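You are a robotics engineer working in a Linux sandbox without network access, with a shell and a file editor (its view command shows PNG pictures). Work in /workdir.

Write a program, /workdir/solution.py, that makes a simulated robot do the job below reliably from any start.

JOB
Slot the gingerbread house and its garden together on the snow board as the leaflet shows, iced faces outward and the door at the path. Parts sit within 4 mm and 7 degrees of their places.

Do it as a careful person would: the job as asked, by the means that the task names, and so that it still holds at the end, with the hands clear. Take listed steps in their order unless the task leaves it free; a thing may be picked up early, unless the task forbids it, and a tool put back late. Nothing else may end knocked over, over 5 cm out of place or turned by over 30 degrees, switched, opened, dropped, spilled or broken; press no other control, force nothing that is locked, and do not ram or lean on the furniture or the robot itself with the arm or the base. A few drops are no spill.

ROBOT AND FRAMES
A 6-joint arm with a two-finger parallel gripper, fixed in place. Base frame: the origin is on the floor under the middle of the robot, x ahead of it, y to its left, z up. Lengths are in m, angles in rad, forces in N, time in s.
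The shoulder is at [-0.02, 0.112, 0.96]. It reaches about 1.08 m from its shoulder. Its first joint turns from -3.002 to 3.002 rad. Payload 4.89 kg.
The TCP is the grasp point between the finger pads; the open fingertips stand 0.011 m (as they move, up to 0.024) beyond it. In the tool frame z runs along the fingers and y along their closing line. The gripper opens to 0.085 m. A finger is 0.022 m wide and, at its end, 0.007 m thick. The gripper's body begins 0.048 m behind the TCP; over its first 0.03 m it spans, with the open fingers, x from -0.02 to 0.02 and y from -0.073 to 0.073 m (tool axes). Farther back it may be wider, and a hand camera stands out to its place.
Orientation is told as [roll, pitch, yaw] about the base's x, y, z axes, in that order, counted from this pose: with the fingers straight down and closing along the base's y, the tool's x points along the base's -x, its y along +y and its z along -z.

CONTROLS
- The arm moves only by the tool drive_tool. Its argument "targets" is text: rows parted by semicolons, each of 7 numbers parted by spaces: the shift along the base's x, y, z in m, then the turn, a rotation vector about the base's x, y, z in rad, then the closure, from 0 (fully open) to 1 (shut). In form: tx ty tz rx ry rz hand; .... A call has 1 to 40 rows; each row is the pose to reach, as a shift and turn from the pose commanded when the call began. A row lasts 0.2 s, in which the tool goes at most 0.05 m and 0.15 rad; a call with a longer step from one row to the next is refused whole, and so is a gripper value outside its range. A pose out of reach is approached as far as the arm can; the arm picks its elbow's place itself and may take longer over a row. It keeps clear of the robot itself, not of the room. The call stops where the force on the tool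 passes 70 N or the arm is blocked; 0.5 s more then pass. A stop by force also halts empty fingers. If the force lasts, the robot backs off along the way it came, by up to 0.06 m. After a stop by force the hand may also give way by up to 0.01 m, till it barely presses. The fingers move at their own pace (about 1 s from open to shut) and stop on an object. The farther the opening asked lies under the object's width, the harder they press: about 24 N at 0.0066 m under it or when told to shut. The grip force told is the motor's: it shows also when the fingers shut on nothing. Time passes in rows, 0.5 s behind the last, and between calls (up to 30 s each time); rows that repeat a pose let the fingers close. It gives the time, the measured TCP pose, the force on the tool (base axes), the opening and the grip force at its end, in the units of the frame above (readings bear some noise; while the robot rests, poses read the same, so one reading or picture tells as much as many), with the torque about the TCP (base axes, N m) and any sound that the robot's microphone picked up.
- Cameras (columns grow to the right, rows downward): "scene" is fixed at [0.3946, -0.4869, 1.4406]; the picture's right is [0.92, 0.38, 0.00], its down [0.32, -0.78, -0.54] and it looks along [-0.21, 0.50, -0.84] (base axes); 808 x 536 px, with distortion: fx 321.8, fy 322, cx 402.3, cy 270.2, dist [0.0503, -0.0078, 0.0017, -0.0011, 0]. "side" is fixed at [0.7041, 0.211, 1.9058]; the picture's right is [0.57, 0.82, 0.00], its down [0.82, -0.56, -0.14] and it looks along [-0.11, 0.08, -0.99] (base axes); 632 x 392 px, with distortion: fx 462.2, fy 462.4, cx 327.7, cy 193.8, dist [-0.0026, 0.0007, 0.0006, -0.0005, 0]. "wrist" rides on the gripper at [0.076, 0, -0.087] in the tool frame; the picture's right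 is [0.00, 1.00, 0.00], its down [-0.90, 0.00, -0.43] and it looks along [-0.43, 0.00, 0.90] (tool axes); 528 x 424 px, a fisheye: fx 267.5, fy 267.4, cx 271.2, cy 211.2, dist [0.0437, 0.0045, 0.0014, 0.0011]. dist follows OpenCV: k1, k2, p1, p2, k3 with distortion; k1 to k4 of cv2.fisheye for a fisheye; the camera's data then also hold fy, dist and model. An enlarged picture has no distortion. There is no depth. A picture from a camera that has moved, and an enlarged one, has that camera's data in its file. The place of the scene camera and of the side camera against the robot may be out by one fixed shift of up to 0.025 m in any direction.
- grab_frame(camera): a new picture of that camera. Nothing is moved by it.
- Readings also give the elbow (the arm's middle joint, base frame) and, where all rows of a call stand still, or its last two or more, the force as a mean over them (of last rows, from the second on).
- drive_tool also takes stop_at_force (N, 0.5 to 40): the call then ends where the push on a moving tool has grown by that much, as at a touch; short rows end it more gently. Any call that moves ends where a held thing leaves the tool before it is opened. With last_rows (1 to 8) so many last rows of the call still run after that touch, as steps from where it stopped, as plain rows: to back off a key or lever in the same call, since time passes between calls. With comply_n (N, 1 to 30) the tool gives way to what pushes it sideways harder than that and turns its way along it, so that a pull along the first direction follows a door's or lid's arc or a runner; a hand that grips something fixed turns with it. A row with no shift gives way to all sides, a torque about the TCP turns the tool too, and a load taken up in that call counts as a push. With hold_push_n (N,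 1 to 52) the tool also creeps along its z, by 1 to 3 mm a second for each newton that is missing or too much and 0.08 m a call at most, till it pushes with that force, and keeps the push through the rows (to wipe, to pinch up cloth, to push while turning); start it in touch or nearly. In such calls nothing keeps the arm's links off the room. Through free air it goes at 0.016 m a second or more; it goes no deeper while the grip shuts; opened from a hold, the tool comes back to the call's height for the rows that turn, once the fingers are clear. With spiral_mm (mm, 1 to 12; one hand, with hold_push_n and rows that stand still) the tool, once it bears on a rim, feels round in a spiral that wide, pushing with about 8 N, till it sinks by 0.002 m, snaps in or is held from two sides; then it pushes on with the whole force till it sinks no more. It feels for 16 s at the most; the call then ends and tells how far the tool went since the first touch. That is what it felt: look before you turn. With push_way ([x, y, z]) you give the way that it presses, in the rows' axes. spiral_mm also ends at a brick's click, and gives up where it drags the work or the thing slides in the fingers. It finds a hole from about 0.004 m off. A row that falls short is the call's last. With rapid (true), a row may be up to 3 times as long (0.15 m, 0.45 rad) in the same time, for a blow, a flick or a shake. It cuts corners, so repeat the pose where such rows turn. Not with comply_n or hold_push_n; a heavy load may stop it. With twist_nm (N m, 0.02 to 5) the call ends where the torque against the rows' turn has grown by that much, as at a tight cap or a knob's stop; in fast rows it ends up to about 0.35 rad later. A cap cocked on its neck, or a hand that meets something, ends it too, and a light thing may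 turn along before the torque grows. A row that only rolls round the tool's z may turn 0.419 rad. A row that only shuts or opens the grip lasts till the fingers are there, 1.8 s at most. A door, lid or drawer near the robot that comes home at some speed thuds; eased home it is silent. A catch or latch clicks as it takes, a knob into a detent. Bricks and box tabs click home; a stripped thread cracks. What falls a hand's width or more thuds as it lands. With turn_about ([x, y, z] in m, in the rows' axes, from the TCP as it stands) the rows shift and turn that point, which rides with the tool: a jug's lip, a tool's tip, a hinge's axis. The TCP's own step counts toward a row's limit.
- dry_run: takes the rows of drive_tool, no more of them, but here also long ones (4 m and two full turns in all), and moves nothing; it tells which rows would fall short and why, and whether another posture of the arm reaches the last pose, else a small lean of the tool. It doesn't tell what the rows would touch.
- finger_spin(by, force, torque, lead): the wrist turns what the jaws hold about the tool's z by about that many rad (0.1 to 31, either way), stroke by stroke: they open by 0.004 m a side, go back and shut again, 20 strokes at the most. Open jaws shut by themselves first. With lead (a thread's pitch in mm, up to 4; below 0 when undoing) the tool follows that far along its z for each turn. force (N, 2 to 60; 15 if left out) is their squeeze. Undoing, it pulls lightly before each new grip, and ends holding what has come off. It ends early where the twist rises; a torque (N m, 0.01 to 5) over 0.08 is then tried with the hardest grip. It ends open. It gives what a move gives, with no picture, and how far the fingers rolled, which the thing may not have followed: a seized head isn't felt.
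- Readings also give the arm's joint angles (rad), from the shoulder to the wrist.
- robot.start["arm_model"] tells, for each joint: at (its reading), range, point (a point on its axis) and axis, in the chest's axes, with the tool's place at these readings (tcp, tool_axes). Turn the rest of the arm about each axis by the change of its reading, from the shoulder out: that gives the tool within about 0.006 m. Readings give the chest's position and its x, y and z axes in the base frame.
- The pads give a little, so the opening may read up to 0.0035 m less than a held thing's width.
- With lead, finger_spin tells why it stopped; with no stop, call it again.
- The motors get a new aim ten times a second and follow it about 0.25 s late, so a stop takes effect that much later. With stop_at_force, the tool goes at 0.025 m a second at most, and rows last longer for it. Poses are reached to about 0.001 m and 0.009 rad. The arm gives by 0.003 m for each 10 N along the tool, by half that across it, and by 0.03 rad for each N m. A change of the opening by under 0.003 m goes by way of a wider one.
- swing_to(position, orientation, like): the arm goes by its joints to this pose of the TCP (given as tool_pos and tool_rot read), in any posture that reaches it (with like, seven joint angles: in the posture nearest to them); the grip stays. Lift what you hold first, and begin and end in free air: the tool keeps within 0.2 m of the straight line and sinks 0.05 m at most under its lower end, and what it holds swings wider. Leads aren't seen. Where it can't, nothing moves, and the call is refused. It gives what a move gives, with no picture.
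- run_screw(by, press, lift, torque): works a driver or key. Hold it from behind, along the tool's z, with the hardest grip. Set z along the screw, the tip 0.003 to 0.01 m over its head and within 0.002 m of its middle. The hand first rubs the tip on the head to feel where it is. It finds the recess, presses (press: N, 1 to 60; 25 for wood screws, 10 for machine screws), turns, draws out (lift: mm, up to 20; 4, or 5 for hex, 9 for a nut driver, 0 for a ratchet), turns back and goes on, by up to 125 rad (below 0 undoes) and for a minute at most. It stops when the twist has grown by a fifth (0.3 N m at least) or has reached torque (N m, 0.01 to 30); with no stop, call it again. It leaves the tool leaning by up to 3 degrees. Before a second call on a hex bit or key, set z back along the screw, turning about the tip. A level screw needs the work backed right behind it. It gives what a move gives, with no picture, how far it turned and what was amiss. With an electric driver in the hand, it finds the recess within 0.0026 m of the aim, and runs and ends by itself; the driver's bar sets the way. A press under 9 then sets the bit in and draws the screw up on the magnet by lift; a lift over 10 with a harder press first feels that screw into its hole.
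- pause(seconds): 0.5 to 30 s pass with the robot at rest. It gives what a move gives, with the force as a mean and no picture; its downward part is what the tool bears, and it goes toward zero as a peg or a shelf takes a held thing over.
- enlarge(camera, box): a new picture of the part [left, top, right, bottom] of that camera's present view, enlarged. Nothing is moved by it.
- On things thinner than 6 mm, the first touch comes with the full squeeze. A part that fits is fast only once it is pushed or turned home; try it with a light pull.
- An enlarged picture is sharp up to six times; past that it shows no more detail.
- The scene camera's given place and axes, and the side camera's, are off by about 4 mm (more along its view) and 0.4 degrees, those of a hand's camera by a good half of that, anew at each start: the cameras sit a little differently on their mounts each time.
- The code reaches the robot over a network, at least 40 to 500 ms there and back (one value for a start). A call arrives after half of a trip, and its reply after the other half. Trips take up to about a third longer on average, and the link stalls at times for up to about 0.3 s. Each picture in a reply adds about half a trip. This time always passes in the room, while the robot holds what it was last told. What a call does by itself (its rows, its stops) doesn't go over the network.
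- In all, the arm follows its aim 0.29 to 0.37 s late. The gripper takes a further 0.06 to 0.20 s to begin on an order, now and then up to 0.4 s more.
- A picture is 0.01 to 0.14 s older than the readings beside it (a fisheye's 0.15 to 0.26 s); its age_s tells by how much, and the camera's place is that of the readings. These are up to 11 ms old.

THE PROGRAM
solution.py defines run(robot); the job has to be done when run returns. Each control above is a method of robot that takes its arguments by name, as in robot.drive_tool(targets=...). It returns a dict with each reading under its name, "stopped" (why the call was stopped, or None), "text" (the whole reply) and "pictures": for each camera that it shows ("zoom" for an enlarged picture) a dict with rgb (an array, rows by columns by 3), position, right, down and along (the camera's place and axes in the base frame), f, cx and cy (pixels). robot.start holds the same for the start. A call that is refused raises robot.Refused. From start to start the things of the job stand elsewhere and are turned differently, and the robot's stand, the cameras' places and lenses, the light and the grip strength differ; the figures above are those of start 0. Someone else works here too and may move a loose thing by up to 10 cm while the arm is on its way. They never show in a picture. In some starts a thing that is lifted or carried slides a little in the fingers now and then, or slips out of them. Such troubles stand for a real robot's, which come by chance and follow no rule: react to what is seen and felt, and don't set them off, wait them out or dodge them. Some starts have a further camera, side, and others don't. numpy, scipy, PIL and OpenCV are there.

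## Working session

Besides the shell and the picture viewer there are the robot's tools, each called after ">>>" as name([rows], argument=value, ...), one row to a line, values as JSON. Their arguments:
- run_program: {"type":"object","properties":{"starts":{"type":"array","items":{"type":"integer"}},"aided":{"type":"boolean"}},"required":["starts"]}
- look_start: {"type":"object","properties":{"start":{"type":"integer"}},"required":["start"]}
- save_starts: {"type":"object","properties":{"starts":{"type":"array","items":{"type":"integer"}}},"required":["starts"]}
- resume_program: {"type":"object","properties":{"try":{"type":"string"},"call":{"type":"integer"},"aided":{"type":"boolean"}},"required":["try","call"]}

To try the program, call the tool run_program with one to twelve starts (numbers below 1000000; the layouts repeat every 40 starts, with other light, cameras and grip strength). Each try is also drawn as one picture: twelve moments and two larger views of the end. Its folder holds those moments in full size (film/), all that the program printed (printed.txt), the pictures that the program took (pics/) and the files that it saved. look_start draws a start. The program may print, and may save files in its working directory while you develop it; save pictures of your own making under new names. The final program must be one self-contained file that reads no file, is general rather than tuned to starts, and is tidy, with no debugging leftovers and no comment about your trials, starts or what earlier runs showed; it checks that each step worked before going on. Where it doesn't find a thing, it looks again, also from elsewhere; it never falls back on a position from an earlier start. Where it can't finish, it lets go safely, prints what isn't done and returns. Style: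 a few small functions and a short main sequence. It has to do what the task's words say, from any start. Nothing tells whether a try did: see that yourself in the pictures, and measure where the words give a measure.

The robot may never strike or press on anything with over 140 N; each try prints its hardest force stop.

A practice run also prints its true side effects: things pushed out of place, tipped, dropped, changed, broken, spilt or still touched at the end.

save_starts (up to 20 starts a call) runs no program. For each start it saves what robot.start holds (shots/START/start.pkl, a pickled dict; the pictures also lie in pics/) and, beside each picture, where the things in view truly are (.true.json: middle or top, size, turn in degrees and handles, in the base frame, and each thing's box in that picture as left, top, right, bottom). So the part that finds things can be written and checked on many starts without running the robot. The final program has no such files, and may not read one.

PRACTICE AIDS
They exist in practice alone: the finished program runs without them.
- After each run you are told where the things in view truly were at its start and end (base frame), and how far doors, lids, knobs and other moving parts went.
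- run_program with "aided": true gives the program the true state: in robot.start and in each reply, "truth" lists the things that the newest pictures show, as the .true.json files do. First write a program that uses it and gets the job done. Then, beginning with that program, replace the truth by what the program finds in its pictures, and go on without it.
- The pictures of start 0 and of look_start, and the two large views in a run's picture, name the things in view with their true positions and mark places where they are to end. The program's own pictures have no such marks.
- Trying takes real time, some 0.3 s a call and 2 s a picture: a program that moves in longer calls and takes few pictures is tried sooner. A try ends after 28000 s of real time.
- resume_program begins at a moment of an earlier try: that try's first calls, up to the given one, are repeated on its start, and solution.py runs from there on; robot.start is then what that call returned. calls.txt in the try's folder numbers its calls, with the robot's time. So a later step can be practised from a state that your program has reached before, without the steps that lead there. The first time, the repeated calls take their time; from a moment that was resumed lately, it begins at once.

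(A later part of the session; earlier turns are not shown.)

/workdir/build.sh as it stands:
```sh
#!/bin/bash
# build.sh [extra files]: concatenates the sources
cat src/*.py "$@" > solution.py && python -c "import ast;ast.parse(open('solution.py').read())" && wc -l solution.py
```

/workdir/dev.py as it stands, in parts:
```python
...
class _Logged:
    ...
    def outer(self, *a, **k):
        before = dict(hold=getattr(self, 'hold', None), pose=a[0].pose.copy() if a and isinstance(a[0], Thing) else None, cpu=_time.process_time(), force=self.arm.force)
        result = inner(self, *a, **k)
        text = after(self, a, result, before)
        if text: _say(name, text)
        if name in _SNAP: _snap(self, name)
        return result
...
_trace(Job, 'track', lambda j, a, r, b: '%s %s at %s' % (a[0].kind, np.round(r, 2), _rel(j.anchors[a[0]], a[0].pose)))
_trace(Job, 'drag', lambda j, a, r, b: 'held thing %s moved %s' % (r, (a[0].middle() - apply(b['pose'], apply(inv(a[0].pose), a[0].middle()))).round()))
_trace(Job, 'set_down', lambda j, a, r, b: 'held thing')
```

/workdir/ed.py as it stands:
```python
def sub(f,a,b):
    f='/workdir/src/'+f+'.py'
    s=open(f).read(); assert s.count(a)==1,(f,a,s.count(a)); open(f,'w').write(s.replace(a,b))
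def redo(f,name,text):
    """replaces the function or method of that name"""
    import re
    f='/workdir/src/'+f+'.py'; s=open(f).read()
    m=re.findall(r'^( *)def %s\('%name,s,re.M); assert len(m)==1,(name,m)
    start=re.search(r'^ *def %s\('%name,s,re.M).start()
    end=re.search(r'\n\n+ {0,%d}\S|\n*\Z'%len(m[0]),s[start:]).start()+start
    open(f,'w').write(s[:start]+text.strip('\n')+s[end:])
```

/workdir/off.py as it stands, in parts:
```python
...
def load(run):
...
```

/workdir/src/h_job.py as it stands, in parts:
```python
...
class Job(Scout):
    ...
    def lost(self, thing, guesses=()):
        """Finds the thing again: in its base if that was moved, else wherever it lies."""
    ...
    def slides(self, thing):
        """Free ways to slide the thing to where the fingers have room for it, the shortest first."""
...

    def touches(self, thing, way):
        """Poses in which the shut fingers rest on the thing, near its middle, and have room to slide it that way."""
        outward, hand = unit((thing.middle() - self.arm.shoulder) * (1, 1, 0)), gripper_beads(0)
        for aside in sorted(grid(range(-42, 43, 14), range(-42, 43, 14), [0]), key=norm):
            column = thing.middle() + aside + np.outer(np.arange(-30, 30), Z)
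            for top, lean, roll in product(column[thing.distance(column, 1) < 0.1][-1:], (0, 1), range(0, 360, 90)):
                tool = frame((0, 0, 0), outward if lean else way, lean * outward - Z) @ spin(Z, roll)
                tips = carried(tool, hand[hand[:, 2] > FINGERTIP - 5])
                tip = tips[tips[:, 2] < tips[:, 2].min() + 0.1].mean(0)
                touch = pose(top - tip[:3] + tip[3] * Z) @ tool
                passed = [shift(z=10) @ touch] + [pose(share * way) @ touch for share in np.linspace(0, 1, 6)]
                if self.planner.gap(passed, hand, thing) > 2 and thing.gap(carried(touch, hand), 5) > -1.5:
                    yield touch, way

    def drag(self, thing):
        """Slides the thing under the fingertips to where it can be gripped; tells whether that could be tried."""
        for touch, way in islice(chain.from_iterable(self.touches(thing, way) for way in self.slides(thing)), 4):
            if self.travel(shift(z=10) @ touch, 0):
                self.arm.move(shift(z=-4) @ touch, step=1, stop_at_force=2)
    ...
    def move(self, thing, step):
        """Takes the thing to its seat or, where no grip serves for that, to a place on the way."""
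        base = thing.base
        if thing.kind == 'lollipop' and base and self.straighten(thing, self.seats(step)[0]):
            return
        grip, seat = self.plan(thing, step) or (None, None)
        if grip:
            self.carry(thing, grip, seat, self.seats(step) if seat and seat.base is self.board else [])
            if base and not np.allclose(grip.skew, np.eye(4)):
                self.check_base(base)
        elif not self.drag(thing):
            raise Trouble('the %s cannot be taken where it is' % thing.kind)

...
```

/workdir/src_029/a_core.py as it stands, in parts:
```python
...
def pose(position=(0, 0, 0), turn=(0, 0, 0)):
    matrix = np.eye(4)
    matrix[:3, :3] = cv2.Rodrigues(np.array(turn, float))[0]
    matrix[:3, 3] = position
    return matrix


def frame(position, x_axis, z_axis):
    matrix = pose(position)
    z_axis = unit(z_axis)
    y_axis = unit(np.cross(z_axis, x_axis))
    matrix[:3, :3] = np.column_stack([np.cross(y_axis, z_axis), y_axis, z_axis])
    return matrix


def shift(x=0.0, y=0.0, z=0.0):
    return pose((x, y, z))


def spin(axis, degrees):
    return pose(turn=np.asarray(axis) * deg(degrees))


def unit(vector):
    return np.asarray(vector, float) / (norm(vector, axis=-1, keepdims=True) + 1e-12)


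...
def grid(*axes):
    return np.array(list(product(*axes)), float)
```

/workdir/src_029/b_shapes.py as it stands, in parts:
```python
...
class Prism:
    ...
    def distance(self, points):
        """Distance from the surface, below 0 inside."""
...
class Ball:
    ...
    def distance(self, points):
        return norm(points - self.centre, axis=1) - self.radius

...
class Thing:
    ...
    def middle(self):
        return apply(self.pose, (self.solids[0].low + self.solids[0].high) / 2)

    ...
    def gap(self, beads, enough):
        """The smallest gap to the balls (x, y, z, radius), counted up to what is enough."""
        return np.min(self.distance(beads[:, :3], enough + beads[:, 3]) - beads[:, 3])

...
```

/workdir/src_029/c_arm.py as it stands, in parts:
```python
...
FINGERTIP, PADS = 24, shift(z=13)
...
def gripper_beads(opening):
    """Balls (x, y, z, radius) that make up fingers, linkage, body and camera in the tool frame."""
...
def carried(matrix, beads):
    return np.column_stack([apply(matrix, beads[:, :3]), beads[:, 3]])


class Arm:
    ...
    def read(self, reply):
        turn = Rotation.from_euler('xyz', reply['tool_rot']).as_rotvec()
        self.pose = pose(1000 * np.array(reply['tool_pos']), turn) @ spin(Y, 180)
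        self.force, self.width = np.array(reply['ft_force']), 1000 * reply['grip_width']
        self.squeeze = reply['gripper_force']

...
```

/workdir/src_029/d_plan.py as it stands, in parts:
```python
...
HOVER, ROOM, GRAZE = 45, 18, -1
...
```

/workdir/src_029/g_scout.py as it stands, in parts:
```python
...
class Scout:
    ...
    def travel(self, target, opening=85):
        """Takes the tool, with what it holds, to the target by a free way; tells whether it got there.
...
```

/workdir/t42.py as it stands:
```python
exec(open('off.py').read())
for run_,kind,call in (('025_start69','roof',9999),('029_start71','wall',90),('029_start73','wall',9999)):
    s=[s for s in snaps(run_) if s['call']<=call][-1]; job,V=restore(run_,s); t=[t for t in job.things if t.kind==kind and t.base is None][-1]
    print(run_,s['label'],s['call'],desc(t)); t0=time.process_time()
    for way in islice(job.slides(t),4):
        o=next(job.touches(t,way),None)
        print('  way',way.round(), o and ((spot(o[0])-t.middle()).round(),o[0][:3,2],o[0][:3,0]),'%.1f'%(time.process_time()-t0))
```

```bash
cd /workdir; sed -i "s/^_FORCE, _FORCE_COUNT, _EARLY = .*/_ALL = ['wall', 'door gable', 'window gable', 'forked fir', 'pointed fir', 'fence', 'roof', 'stick', 'lollipop']\n_FORCE, _FORCE_COUNT, _EARLY = [], 4, 0.3/" dev.py; python mkres.py 029_start73 58; cat tr.sh sm.py
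```

```text
1982 solution.py
direct 58 done 0
#!/bin/bash
# tr.sh run fromcall [lines]
awk -v c=$2 '{split($1,a,"["); if (a[2]+0>=c) print}' runs/$1/trace.txt | grep -v "track\|STOPPED row .*force on\|inspect False\|lower True" | sed 's/belief-true/bt/; s/  */ /g' | cut -c1-150 | awk '{k=$3 $4 $5; if (k!=p || $3!="travel") print; p=k}' | head -${3:-30}
# short summary of runs: sm.py prefix
import sys,glob,re
for d in sorted(glob.glob('/workdir/runs/%s_start*'%sys.argv[1]),key=lambda d:int(d.split('start')[1])):
    if len(sys.argv)>2 and d.split('start')[1] not in sys.argv[2:]: continue
    print('==',d.split('/')[-1])
    out=[]
    for l in open(d+'/trace.txt'):
        if re.search(r'FORCED|lost|confirm False|detour|NO WAY|put False|put True on (table|rack)|straighten|drag|set_down|sits False|check_place False|close_on False|check_base|left the tool|crash',l): out.append(l.strip()[:175])
    last=None
    for l in out:
        k=l.split('] ')[1][:14]
        if k!=last: print('  ',l)
        last=k
```

>>> resume_program(try="029_start73", call=58, aided=true)

```text
start 73: the program ran to its end; ended at 450 s after 153 calls; force stops 0; side effects: none; picture: runs/030_start73/film.png
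truly, at the start (base frame, m): gingerbread side wall middle [0.693, 0.434, 0.782], turned -76.0 degrees; gingerbread door gable middle [0.741, 0.446, 0.801], turned -76.0 degrees; gingerbread roof panel middle [0.869, 0.515, 0.752], turned -15.0 degrees; gingerbread fence middle [0.596, 0.41, 0.767], turned -76.0 degrees; forked fir half middle [0.644, 0.422, 0.783], turned -76.0 degrees; red lollipop middle [0.571, 0.251, 0.746], turned -67.0 degrees; gingerbread side wall middle [0.807, -0.121, 0.782], turned -99.0 degrees; gingerbread window gable middle [0.856, -0.129, 0.801], turned -99.0 degrees; gingerbread roof panel middle [0.81, -0.324, 0.752], turned 101.0 degrees; gingerbread fence middle [0.708, -0.104, 0.767], turned -99.0 degrees; pointed fir half middle [0.758, -0.113, 0.785], turned -99.0 degrees; red lollipop middle [0.893, 0.204, 0.746], turned -71.0 degrees; peppermint stick middle [0.636, -0.222, 0.754], turned 6.0 degrees; wooden rest middle [0.636, -0.222, 0.747], turned 6.0 degrees
truly, at the end (base frame, m): gingerbread side wall middle [0.775, 0.214, 0.782], turned 180.0 degrees; gingerbread door gable middle [0.742, 0.446, 0.801], turned -76.0 degrees; gingerbread roof panel middle [0.869, 0.515, 0.752], turned -15.0 degrees; gingerbread fence middle [0.596, 0.41, 0.767], turned -76.0 degrees; forked fir half middle [0.644, 0.422, 0.783], turned -76.0 degrees; red lollipop middle [0.571, 0.251, 0.746], turned -67.0 degrees; gingerbread side wall middle [0.807, -0.121, 0.782], turned -99.0 degrees; gingerbread window gable middle [0.856, -0.129, 0.801], turned -99.0 degrees; gingerbread roof panel middle [0.81, -0.324, 0.752], turned 101.0 degrees; gingerbread fence middle [0.708, -0.104, 0.767], turned -99.0 degrees; pointed fir half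 middle [0.758, -0.113, 0.785], turned -99.0 degrees; red lollipop middle [0.893, 0.204, 0.746], turned -71.0 degrees; peppermint stick middle [0.636, -0.222, 0.754], turned 6.0 degrees; grooved snow board middle [0.74, 0.15, 0.748], turned -90.0 degrees; leaflet middle [1.059, 0.165, 0.873], turned -99.0 degrees; biscuit rack middle [0.782, -0.117, 0.748], turned -99.0 degrees
Stopped, because enough.
Not done: wall, window gable, door gable, roof, roof, stick, forked fir, pointed fir, lollipop, lollipop, fence, fence
```

```bash
cd /workdir; python sm.py 030; python mkres.py 029_start71 62
```

```text
== 030_start73
   [0 t0] detour wall [686.9 428.8 759.5] yaw -74.5: NONE cpu 0.0
   [26 t215] lost found wall [689.3 483.4 759.8] yaw -75.5 z-axis [-0.  0. -1.] y-axis [-0.97 -0.25  0.  ] belief-true [0.3 0.4 0.8] tilt 90 cpu 12
   [26 t215] drag held thing True moved [ 2. 55.  0.]
   [26 t215] detour wall [689.3 483.4 759.8] yaw -75.5: NONE cpu 0.0
   [51 t265] put True on table
   [51 t265] detour wall [538.4 150.6 743.4] yaw -90.0: lean 0>0 cpu 4.2
   [75 t303] put True on table
   [129 t408] check_base moved [ 0.12 -0.12  0.  ] [0.   0.   0.09]
1982 solution.py
direct 62 done 0
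```

>>> resume_program(try="029_start71", call=62, aided=true)

```text
start 71: the program ran to its end; ended at 593 s after 165 calls; force stops 0; side effects: none; picture: runs/031_start71/film.png
truly, at the start (base frame, m): gingerbread side wall middle [0.745, 0.442, 0.782], turned -90.0 degrees; gingerbread door gable middle [0.795, 0.442, 0.801], turned -90.0 degrees; gingerbread roof panel middle [0.858, 0.653, 0.752], turned 7.0 degrees; gingerbread fence middle [0.645, 0.441, 0.767], turned -90.0 degrees; forked fir half middle [0.695, 0.442, 0.783], turned -90.0 degrees; red lollipop middle [0.7, 0.567, 0.746], turned 108.0 degrees; gingerbread side wall middle [0.8, -0.043, 0.782], turned -90.0 degrees; gingerbread window gable middle [0.85, -0.043, 0.801], turned -90.0 degrees; gingerbread roof panel middle [0.911, -0.205, 0.752], turned -94.0 degrees; gingerbread fence middle [0.7, -0.043, 0.767], turned -90.0 degrees; pointed fir half middle [0.75, -0.043, 0.785], turned -90.0 degrees; red lollipop middle [0.946, 0.046, 0.746], turned 101.0 degrees; peppermint stick middle [0.625, -0.197, 0.754], turned 18.0 degrees; wooden rest middle [0.625, -0.197, 0.747], turned 18.0 degrees; biscuit rack middle [0.775, -0.043, 0.748], turned -90.0 degrees
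truly, at the end (base frame, m): gingerbread side wall middle [0.825, 0.264, 0.782], turned -180.0 degrees; gingerbread door gable middle [0.8, 0.442, 0.801], turned -90.0 degrees; gingerbread roof panel middle [0.858, 0.653, 0.752], turned 7.0 degrees; gingerbread fence middle [0.645, 0.441, 0.767], turned -90.0 degrees; forked fir half middle [0.695, 0.441, 0.783], turned -90.0 degrees; red lollipop middle [0.7, 0.567, 0.746], turned 108.0 degrees; gingerbread side wall middle [0.8, -0.043, 0.782], turned -90.0 degrees; gingerbread window gable middle [0.85, -0.043, 0.801], turned -90.0 degrees; gingerbread roof panel middle [0.911, -0.205, 0.752], turned -94.0 degrees; gingerbread fence middle [0.7, -0.043, 0.767], turned -90.0 degrees; pointed fir half middle [0.75, -0.043, 0.785], turned -90.0 degrees; red lollipop middle [0.946, 0.046, 0.746], turned 101.0 degrees; peppermint stick middle [0.625, -0.197, 0.754], turned 18.0 degrees; biscuit rack middle [0.72, 0.442, 0.748], turned -90.0 degrees; grooved snow board middle [0.79, 0.2, 0.748], turned -90.0 degrees; leaflet middle [1.069, 0.127, 0.873], turned -76.0 degrees
Stopped, because enough.
Not done: wall, window gable, door gable, roof, roof, stick, forked fir, pointed fir, lollipop, lollipop, fence, fence
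```

```bash
cd /workdir; python sm.py 031; ./tr.sh 031_start71 0 60
```

```text
== 031_start71
   [0 t0] detour wall [751.6 415.  759.7] yaw -90.9: NONE cpu 0.0
   [21 t202] lost found wall [752.3 413.9 759.7] yaw -89.9 z-axis [0. 0. 1.] y-axis [ 1.  0. -0.] belief-true [-0.7 -0.1  0.7] tilt 90 cpu 11
   [21 t202] drag held thing True moved [ 1. -1. -0.]
   [21 t202] detour wall [752.3 413.9 759.7] yaw -89.9: NONE cpu 0.0
   [43 t271] lost found wall [747.4 398.7 759.7] yaw -90.0 z-axis [-0.  0.  1.] y-axis [1. 0. 0.] belief-true [-0.6 -0.3  0.7] tilt 90 cpu 11
   [43 t271] drag held thing True moved [ -5. -15.   0.]
   [43 t271] detour wall [747.4 398.7 759.7] yaw -90.0: NONE cpu 0.0
   [66 t340] lost found wall [747.2 398.7 759.6] yaw -90.0 z-axis [-0.  0.  1.] y-axis [1. 0. 0.] belief-true [ 0.2 -0.3  0.6] tilt 90 cpu 10
   [66 t340] drag held thing True moved [-0.  0. -0.]
   [66 t340] detour wall [747.2 398.7 759.6] yaw -90.0: NONE cpu 0.0
   [88 t409] lost found wall [747.8 393.5 759.8] yaw -90.0 z-axis [0. 0. 1.] y-axis [ 1. -0. -0.] belief-true [-0.2 -0.5  0.8] tilt 90 cpu 11
   [88 t409] drag held thing True moved [ 1. -5.  0.]
   [88 t409] detour wall [747.8 393.5 759.8] yaw -90.0: NONE cpu 0.0
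   [110 t474] lost found wall [741.  387.9 759.6] yaw -91.5 z-axis [0. 0. 1.] y-axis [ 1.   -0.03 -0.  ] belief-true [-0.  -0.1  0.6] tilt 90 cpu 12
   [110 t474] drag held thing True moved [-7. -6. -0.]
   [110 t474] detour wall [741.  387.9 759.6] yaw -91.5: lean 15>15 cpu 6.6
   [134 t527] put True on table
[0 t0] detour wall [751.6 415. 759.7] yaw -90.9: NONE cpu 0.0
[0 t0] detour wall [751.6 415. 759.7] yaw -90.9: NONE cpu 0.0
[21 t202] confirm True wall [752.3 413.9 759.7] yaw -89.9 bt [-0.7 -0.1 0.7] tilt 90
[21 t202] lost found wall [752.3 413.9 759.7] yaw -89.9 z-axis [0. 0. 1.] y-axis [ 1. 0. -0.] bt [-0.7 -0.1 0.7] tilt 90 cpu 11
[21 t202] drag held thing True moved [ 1. -1. -0.]
[21 t202] detour wall [752.3 413.9 759.7] yaw -89.9: NONE cpu 0.0
[21 t202] detour wall [752.3 413.9 759.7] yaw -89.9: NONE cpu 0.0
[43 t271] confirm True wall [747.4 398.7 759.7] yaw -90.0 bt [-0.6 -0.3 0.7] tilt 90
[43 t271] lost found wall [747.4 398.7 759.7] yaw -90.0 z-axis [-0. 0. 1.] y-axis [1. 0. 0.] bt [-0.6 -0.3 0.7] tilt 90 cpu 11
[43 t271] drag held thing True moved [ -5. -15. 0.]
[43 t271] detour wall [747.4 398.7 759.7] yaw -90.0: NONE cpu 0.0
[43 t271] detour wall [747.4 398.7 759.7] yaw -90.0: NONE cpu 0.0
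[66 t340] confirm True wall [747.2 398.7 759.6] yaw -90.0 bt [ 0.2 -0.3 0.6] tilt 90
[66 t340] lost found wall [747.2 398.7 759.6] yaw -90.0 z-axis [-0. 0. 1.] y-axis [1. 0. 0.] bt [ 0.2 -0.3 0.6] tilt 90 cpu 10
[66 t340] drag held thing True moved [-0. 0. -0.]
[66 t340] detour wall [747.2 398.7 759.6] yaw -90.0: NONE cpu 0.0
[66 t340] detour wall [747.2 398.7 759.6] yaw -90.0: NONE cpu 0.0
[88 t409] confirm True wall [747.8 393.5 759.8] yaw -90.0 bt [-0.2 -0.5 0.8] tilt 90
[88 t409] lost found wall [747.8 393.5 759.8] yaw -90.0 z-axis [0. 0. 1.] y-axis [ 1. -0. -0.] bt [-0.2 -0.5 0.8] tilt 90 cpu 11
[88 t409] drag held thing True moved [ 1. -5. 0.]
[88 t409] detour wall [747.8 393.5 759.8] yaw -90.0: NONE cpu 0.0
[88 t409] detour wall [747.8 393.5 759.8] yaw -90.0: NONE cpu 0.0
[110 t474] confirm True wall [741. 387.9 759.6] yaw -91.5 bt [-0. -0.1 0.6] tilt 90
[110 t474] lost found wall [741. 387.9 759.6] yaw -91.5 z-axis [0. 0. 1.] y-axis [ 1. -0.03 -0. ] bt [-0. -0.1 0.6] tilt 90 cpu 12
[110 t474] drag held thing True moved [-7. -6. -0.]
[110 t474] direct wall [587.1 599.9 743.1] yaw 90.0: lean 90>15 cpu 0.5
[110 t474] detour wall [741. 387.9 759.6] yaw -91.5: lean 15>15 cpu 6.6
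[113 t486] check_place True moved [-0.24 0.06 0.06] [ 0.1 -0.05 -0.13] bt [0.1 0.1 0.8] tilt 90
[119 t496] close_on True width 74.0 squeeze 12.0 force [0. 0.1 0.3]
[120 t498] showing_pose from hover [449. 0.] cpu 0.1
[124 t508] check_hold met 0.92 moved [-0.47 0.02 -0.21] [ 0.13 0.02 -0.22] w 74.0 sq 11.9 bt [-0.3 -0.5 0.7] tilt 90
[127 t515] check_hold met 0.80 moved [-0.18 0. 0.01] [ 0.02 0.19 -0.04] w 74.0 sq 11.4 bt [ 0. -1. 0.4] tilt 90
[132 t521] check_hold met 0.84 moved [-0.07 -0.03 -0.14] [ 0.09 -0.05 0.02] w 74.0 sq 11.8 bt [-0.1 -1.3 0.1] tilt 90
[132 t521] sits True [-1.13 0.2 0.89] [ 0.09 -0.08 0.12] bt [-0.1 -1.3 0.1] tilt 90
[134 t527] put True on table
[134 t527] direct wall [587.1 599.9 743.1] yaw 90.0: lean 90>15 cpu 0.7
[137 t536] check_place True moved [-0.16 -0. 0.11] [ 0.29 -0.12 0.15] bt [ 0.1 -0.3 0.4] tilt 90
[140 t542] close_on True width 6.9 squeeze 12.5 force [ 0.3 -0.1 0.4]
[141 t544] showing_pose from hover [70. 46.] cpu 0.5
[144 t550] check_hold met 0.91 moved [-0.28 0.07 0.07] [-0.01 -0.04 -0.07] w 6.9 sq 11.3 bt [ 0.3 -0. -0. ] tilt 15
[147 t556] check_hold met 0.93 moved [-0.11 -0.04 0.16] [-0.03 0. -0.02] w 6.9 sq 11.9 bt [ 0. 0.2 -0.4] tilt 0
[156 t569] check_hold met 0.91 moved [ 0.19 -0.09 0.05] [-0.02 -0.01 0.12] w 6.9 sq 12.1 bt [-0. 0.2 0.4] tilt 0
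[156 t569] sits True [-0.83 0.79 0.39] [0.02 0.1 0.3 ] bt [-0. 0.2 0.4] tilt 0
[158 t575] put True on board
[164 t590] sits True [-0.61 0.66 0.32] [0.03 0.13 0.1 ] bt [-0.4 0.2 0.3] tilt 0
[164 t590] inspect True
[164 t590] do DONE wall cpu 89
```

```bash
cd /workdir; cat > t45.py <<'EOF'
import pickle,sys,numpy as np
np.set_printoptions(suppress=True,precision=1,linewidth=170)
L=pickle.load(open('runs/%s/log.pkl'%sys.argv[1],'rb'))
for i,(n,kw,r) in enumerate(L):
    if n=='drive_tool' and r['grip_width']<0.002:
        print(i,len(kw['targets'].split(';')),kw.get('stop_at_force'),1000*np.array(r['tool_pos']),np.degrees(r['tool_rot']),r['ft_force'],str(r['stopped'])[:50])
EOF
python t45.py 031_start71; python t45.py 030_start73;  python t45.py 026_start69
```

```text
1 2 None [706.8 371.8 865.2] [  0.  -20.2  44.9] [-0.8, -0.3, -0.4] None
2 15 None [750.8 414.  797. ] [ -0.1   0.3 -19.9] [0.2, 0.8, 0.2] None
3 15 2 [751.9 413.7 786.8] [ -0.1   0.2 -19.9] [-0.1, 0.2, 0.5] stopped in row 13: the force on the tool changed b
4 18 12 [738.  375.6 786.7] [  0.    0.2 -19.9] [0.3, 1.5, 3.1] None
5 6 None [737.9 376.8 830.9] [ -0.1   0.2 -19.9] [0.3, 0.1, -0.1] None
6 14 None [759.2 496.4 947.8] [   0.2   -8.1 -106.1] [-0.2, -0.1, 0.1] None
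22 2 None [707.2 369.  865.2] [  0.2 -19.9  44.9] [0.1, 0.9, -0.1] None
23 15 None [751.  414.6 796.8] [  0.    0.2 -20. ] [0.7, 0.3, -1.1] None
24 15 2 [751.  414.4 786.7] [  0.    0.2 -20. ] [0.5, 0.8, -0.1] stopped in row 13: the force on the tool changed b
25 18 12 [737.7 376.4 786.8] [  0.2   0.1 -19.9] [1.2, 3.5, 4.7] None
26 6 None [738.4 377.2 829.5] [  0.    0.2 -20. ] [0.7, 0.6, 0.8] None
27 14 None [760.3 495.3 947.6] [   0.4   -8.3 -106.4] [0.7, 0.0, 0.0] None
44 2 None [792.  354.1 865.8] [  0.  -20.3 134.8] [1.6, -0.2, -0.6] None
45 16 None [757.4 388.3 859.1] [ 4.6  1.6 24.6] [0.8, 0.3, -0.4] None
46 10 None [749.7 398.1 796.2] [ 0.2 -0.3 -9.8] [-0.4, -0.1, -0.2] None
47 15 2 [747.7 398.3 786.8] [ 0.2 -0.3 -9.8] [0.0, 1.2, -0.2] stopped in row 13: the force on the tool changed b
48 11 12 [744.1 378.2 786.8] [ 0.2 -0.2 -9.8] [-0.2, 1.0, 2.9] None
49 6 None [743.2 378.  830.8] [ 0.2 -0.3 -9.8] [-0.9, -0.1, 0.0] None
50 15 None [765.5 487.3 946.4] [   0.    -7.8 -107. ] [0.0, 0.6, -0.5] None
67 2 None [792.1 353.2 865.1] [  0.  -19.7 134.7] [0.5, 0.6, -0.4] None
68 16 None [756.2 389.1 858.3] [ 3.7  1.2 26.7] [0.2, 0.1, -0.5] None
69 9 None [746.1 398.9 796.3] [ 0.1  0.1 -0.2] [0.0, 0.0, -0.6] None
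70 15 2 [747.  398.2 786.8] [ 0.1  0.1 -0.2] [-0.4, 0.7, 0.4] stopped in row 12: the force on the tool changed b
71 11 12 [747.3 378.5 786.8] [ 0.1  0.1 -0.2] [0.2, 0.5, 3.0] None
72 6 None [747.7 378.4 830.8] [ 0.   0.1 -0.2] [0.3, 0.1, -0.6] None
73 17 None [766.3 486.5 948.2] [   0.1   -7.9 -107.1] [0.4, 0.0, -0.6] None
89 2 None [685.5 393.  863.7] [ -0.1 -20.1   0. ] [-0.4, -0.6, -0.1] None
90 12 None [747.5 393.7 798.1] [-0.2 -0.2 50. ] [0.3, -0.2, -0.4] None
91 15 2 [748.3 393.5 786.7] [-0.2 -0.2 50. ] [0.4, 0.4, 0.7] stopped in row 13: the force on the tool changed b
92 11 12 [736.2 379.1 786.8] [-0.2 -0.3 50. ] [0.7, 1.7, 3.1] None
93 6 None [735.8 377.8 830. ] [-0.2 -0.2 50. ] [-0.2, -0.1, -0.1] None
94 16 None [757.8 452.1 910.9] [ -4.   -3.3 -59.1] [0.4, 0.4, -0.8] None
95 8 None [767.5 483.1 947.7] [   0.    -7.7 -107.2] [0.0, -0.2, -0.2] None
1 2 None [643.1 384.8 863.3] [  0.  -20.2  45. ] [0.1, -0.5, 1.0] None
2 19 None [677.3 419.1 887.6] [ -3.7   1.5 152.9] [-0.7, -0.7, -0.9] None
3 9 None [685.3 430.4 799.8] [  0.1   0.1 179.8] [-0.7, 0.6, 0.3] None
4 15 2 [686.1 427.7 786.9] [  0.1   0.1 179.8] [0.3, -0.3, 0.4] stopped in row 13: the force on the tool changed b
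5 28 12 [685.9 498.2 786.9] [  0.1   0.1 179.8] [0.4, -2.1, 4.6] None
6 6 None [686.8 498.2 830. ] [  0.1   0.1 179.8] [0.0, 0.5, 0.1] None
7 16 None [695.4 510.6 876.8] [-0.6  3.2 66.9] [0.7, -0.2, -0.6] None
8 16 None [704.9 521.9 924.1] [ -5.5  -3.6 -46.1] [0.3, -0.3, 1.0] None
9 9 None [710.2 527.4 946.9] [  -0.4   -7.9 -102.8] [-0.2, -0.5, 0.2] None
1 2 None [869.  503.6 848.6] [  0. -20.  90.] [0.4, 0.7, -0.5] None
2 14 None [919.8 598.6 777.3] [ -0.1 -45.   34.7] [0.5, 0.3, 0.6] None
3 15 2 [919.2 596.6 771.7] [ -0.1 -45.   34.7] [1.3, 0.3, 0.3] stopped in row 10: the force on the tool changed b
4 14 12 [894.9 580.3 771.6] [ -0.1 -45.1  34.7] [1.3, 0.9, 3.6] None
5 6 None [868.6 562.3 803. ] [ -0.1 -45.   34.7] [-0.4, 0.1, -0.6] None
6 18 None [763.6 536.5 916.6] [  5.7  -2.9 -73.2] [0.1, 0.0, -0.2] None
7 6 None [735.  529.6 947.9] [   0.    -7.8 -102.1] [0.4, -0.7, 0.9] None
```

```bash
cd /workdir; python - <<'EOF'
exec(open('ed.py').read())
redo('h_job','touches','''
    def touches(self, thing, way):
        """Poses from which the shut fingers come down behind the thing or else on it, with room to slide it."""
        outward, hand = unit((thing.middle() - self.arm.shoulder) * (1, 1, 0)), gripper_beads(0)
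        behind = thing.middle() + 2 * Z - np.outer(np.arange(120), unit(way))
        points = list(behind[thing.distance(behind, 15) < 14][-1:])
        for aside in sorted(grid(range(-42, 43, 14), range(-42, 43, 14), [0]), key=norm):
            column = thing.middle() + aside + np.outer(np.arange(-30, 30), Z)
            points += list(column[thing.distance(column, 1) < 0.1][-1:])
        for point, lean, roll in product(points, (0, 1), range(0, 360, 90)):
            tool = frame((0, 0, 0), outward if lean else way, lean * outward - Z) @ spin(Z, roll)
            tips = carried(tool, hand[hand[:, 2] > FINGERTIP - 5])
            tip = tips[tips[:, 2] < tips[:, 2].min() + 0.1].mean(0)
            touch = pose(point - tip[:3] + tip[3] * Z) @ tool
            passed = [shift(z=10) @ touch] + [pose(share * way) @ touch for share in np.linspace(0, 1, 6)]
            if self.planner.gap(passed, hand, thing) > 2 and thing.gap(carried(touch, hand), 5) > -1.5:
                yield touch, way
''')
redo('h_job','drag','''
    def slide(self, thing):
        """Pushes or drags the thing to where it can be gripped; tells whether that could be tried."""
        for touch, way in islice(chain.from_iterable(self.touches(thing, way) for way in self.slides(thing)), 4):
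            if self.travel(shift(z=10) @ touch, 0):
                behind = self.arm.move(shift(z=-3.5) @ touch, step=1, stop_at_force=2)
                start = self.arm.aim if behind else shift(z=-1.2) @ self.arm.aim
                self.arm.move(start, pose(way) @ start, step=3, stop_at_force=5 if behind else 12)
                self.arm.move(self.arm.aim @ shift(z=-HOVER), step=10)
                self.lost(thing)
                return True
        return False
''')
sub('h_job','elif not self.drag(thing):','elif not self.slide(thing):')
EOF
sed -i "s/_trace(Job, 'drag'/_trace(Job, 'slide'/" dev.py; sed -i "s/|drag|/|drag|slide|/" sm.py; python t42.py; python mkres.py 029_start71 62
```

```text
025_start69 direct 194 roof [945.9 615.  742.8] yaw 154.5
  way [-19.  -7.   0.] (array([-9., -6., 41.]), array([ 0.58,  0.4 , -0.71]), array([ 0.57, -0.82,  0.  ])) 2.1
  way [-17. -10.   0.] (array([-9., -6., 41.]), array([ 0.58,  0.4 , -0.71]), array([ 0.57, -0.82,  0.  ])) 2.2
  way [-15. -13.   0.] (array([-9., -6., 41.]), array([ 0.58,  0.4 , -0.71]), array([ 0.57, -0.82,  0.  ])) 2.3
  way [-13. -15.   0.] (array([-9., -6., 41.]), array([ 0.58,  0.4 , -0.71]), array([ 0.57, -0.82,  0.  ])) 2.5
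029_start71 check_place 89 wall [734.2 415.5 759.3] yaw -90.9
  way [ -0. -20.   0.] (array([ 0., 78., 26.]), array([ 0.,  0., -1.]), array([-0., -1.,  0.])) 0.9
  way [ -0. -30.   0.] (array([ 0., 78., 26.]), array([ 0.,  0., -1.]), array([-1.,  0.,  0.])) 1.8
  way [ -0. -40.   0.] (array([ 0., 78., 26.]), array([ 0.,  0., -1.]), array([-1.,  0.,  0.])) 2.4
  way [  7. -39.   0.] (array([-14.,  78.,  26.]), array([ 0.,  0., -1.]), array([-0.98, -0.17,  0.  ])) 2.5
029_start73 direct 58 wall [686.9 428.8 759.5] yaw -74.5
  way [ 0. 70.  0.] (array([  0., -80.,  26.]), array([ 0.,  0., -1.]), array([ 1., -0.,  0.])) 3.0
  way [-12.  69.   0.] (array([ 14., -77.,  26.]), array([ 0.,  0., -1.]), array([0.98, 0.17, 0.  ])) 3.1
  way [ 24. -66.   0.] (array([-27.,  73.,  26.]), array([ 0.,  0., -1.]), array([-0.94, -0.34,  0.  ])) 3.1
  way [ 35. -61.   0.] (array([-40.,  69.,  26.]), array([ 0.,  0., -1.]), array([-0.87, -0.5 ,  0.  ])) 3.2
1985 solution.py
direct 62 done 0
```

>>> resume_program(try="029_start71", call=62, aided=true)

```text
start 71: the program ran to its end; ended at 330 s after 81 calls; force stops 0; side effects: none; picture: runs/032_start71/film.png
truly, at the start (base frame, m): gingerbread side wall middle [0.745, 0.442, 0.782], turned -90.0 degrees; gingerbread door gable middle [0.795, 0.442, 0.801], turned -90.0 degrees; gingerbread roof panel middle [0.858, 0.653, 0.752], turned 7.0 degrees; gingerbread fence middle [0.645, 0.441, 0.767], turned -90.0 degrees; forked fir half middle [0.695, 0.442, 0.783], turned -90.0 degrees; red lollipop middle [0.7, 0.567, 0.746], turned 108.0 degrees; gingerbread side wall middle [0.8, -0.043, 0.782], turned -90.0 degrees; gingerbread window gable middle [0.85, -0.043, 0.801], turned -90.0 degrees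; gingerbread roof panel middle [0.911, -0.205, 0.752], turned -94.0 degrees; gingerbread fence middle [0.7, -0.043, 0.767], turned -90.0 degrees; pointed fir half middle [0.75, -0.043, 0.785], turned -90.0 degrees; red lollipop middle [0.946, 0.046, 0.746], turned 101.0 degrees; peppermint stick middle [0.625, -0.197, 0.754], turned 18.0 degrees; wooden rest middle [0.625, -0.197, 0.747], turned 18.0 degrees; biscuit rack middle [0.775, -0.043, 0.748], turned -90.0 degrees
truly, at the end (base frame, m): gingerbread side wall middle [0.824, 0.264, 0.782], turned -180.0 degrees; gingerbread door gable middle [0.801, 0.443, 0.801], turned -90.0 degrees; gingerbread roof panel middle [0.858, 0.653, 0.752], turned 7.0 degrees; gingerbread fence middle [0.645, 0.441, 0.767], turned -90.0 degrees; forked fir half middle [0.695, 0.442, 0.783], turned -90.0 degrees; red lollipop middle [0.7, 0.567, 0.746], turned 108.0 degrees; gingerbread side wall middle [0.8, -0.043, 0.782], turned -90.0 degrees; gingerbread window gable middle [0.85, -0.043, 0.801], turned -90.0 degrees; gingerbread roof panel middle [0.911, -0.205, 0.752], turned -94.0 degrees; gingerbread fence middle [0.7, -0.043, 0.767], turned -90.0 degrees; pointed fir half middle [0.75, -0.043, 0.785], turned -90.0 degrees; red lollipop middle [0.946, 0.046, 0.746], turned 101.0 degrees; peppermint stick middle [0.625, -0.197, 0.754], turned 18.0 degrees; grooved snow board middle [0.79, 0.2, 0.748], turned -90.0 degrees; biscuit rack middle [0.72, 0.442, 0.748], turned -90.0 degrees; leaflet middle [1.069, 0.127, 0.873], turned -76.0 degrees
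Stopped, because enough.
Not done: wall, window gable, door gable, roof, roof, stick, forked fir, pointed fir, lollipop, lollipop, fence, fence
```

```bash
cd /workdir; python sm.py 032; ls runs/029_start72; ./build.sh dev.py; grep -n "^_FORCE" solution.py; ls runs | sed 's/.*start//' | awk '{print $1%40}' | sort -n | uniq | tr '\n' ' '
```

```text
== 032_start71
   [0 t0] detour wall [751.6 415.  759.7] yaw -90.9: NONE cpu 0.0
   [21 t202] lost found wall [742.7 389.7 759.5] yaw -89.8 z-axis [0. 0. 1.] y-axis [ 1.  0. -0.] belief-true [-0.3 -0.3  0.5] tilt 90 cpu 11
   [21 t202] slide held thing True moved [ -9. -25.  -0.]
   [21 t202] detour wall [742.7 389.7 759.5] yaw -89.8: NONE cpu 0.0
   [48 t260] put True on table
calls.txt
film
film.png
log.pkl
pics
printed.txt
snaps.pkl
solution.py
trace.txt
1949 solution.py
1815:_FORCE, _FORCE_COUNT, _EARLY = [], 4, 0.3
0 1 2 3 4 5 6 7 8 9 10 11 12 13 14 15 16 17 18 19 20 21 22 23 24 25 26 27 28 29 30 31 32 33 34 37 
```

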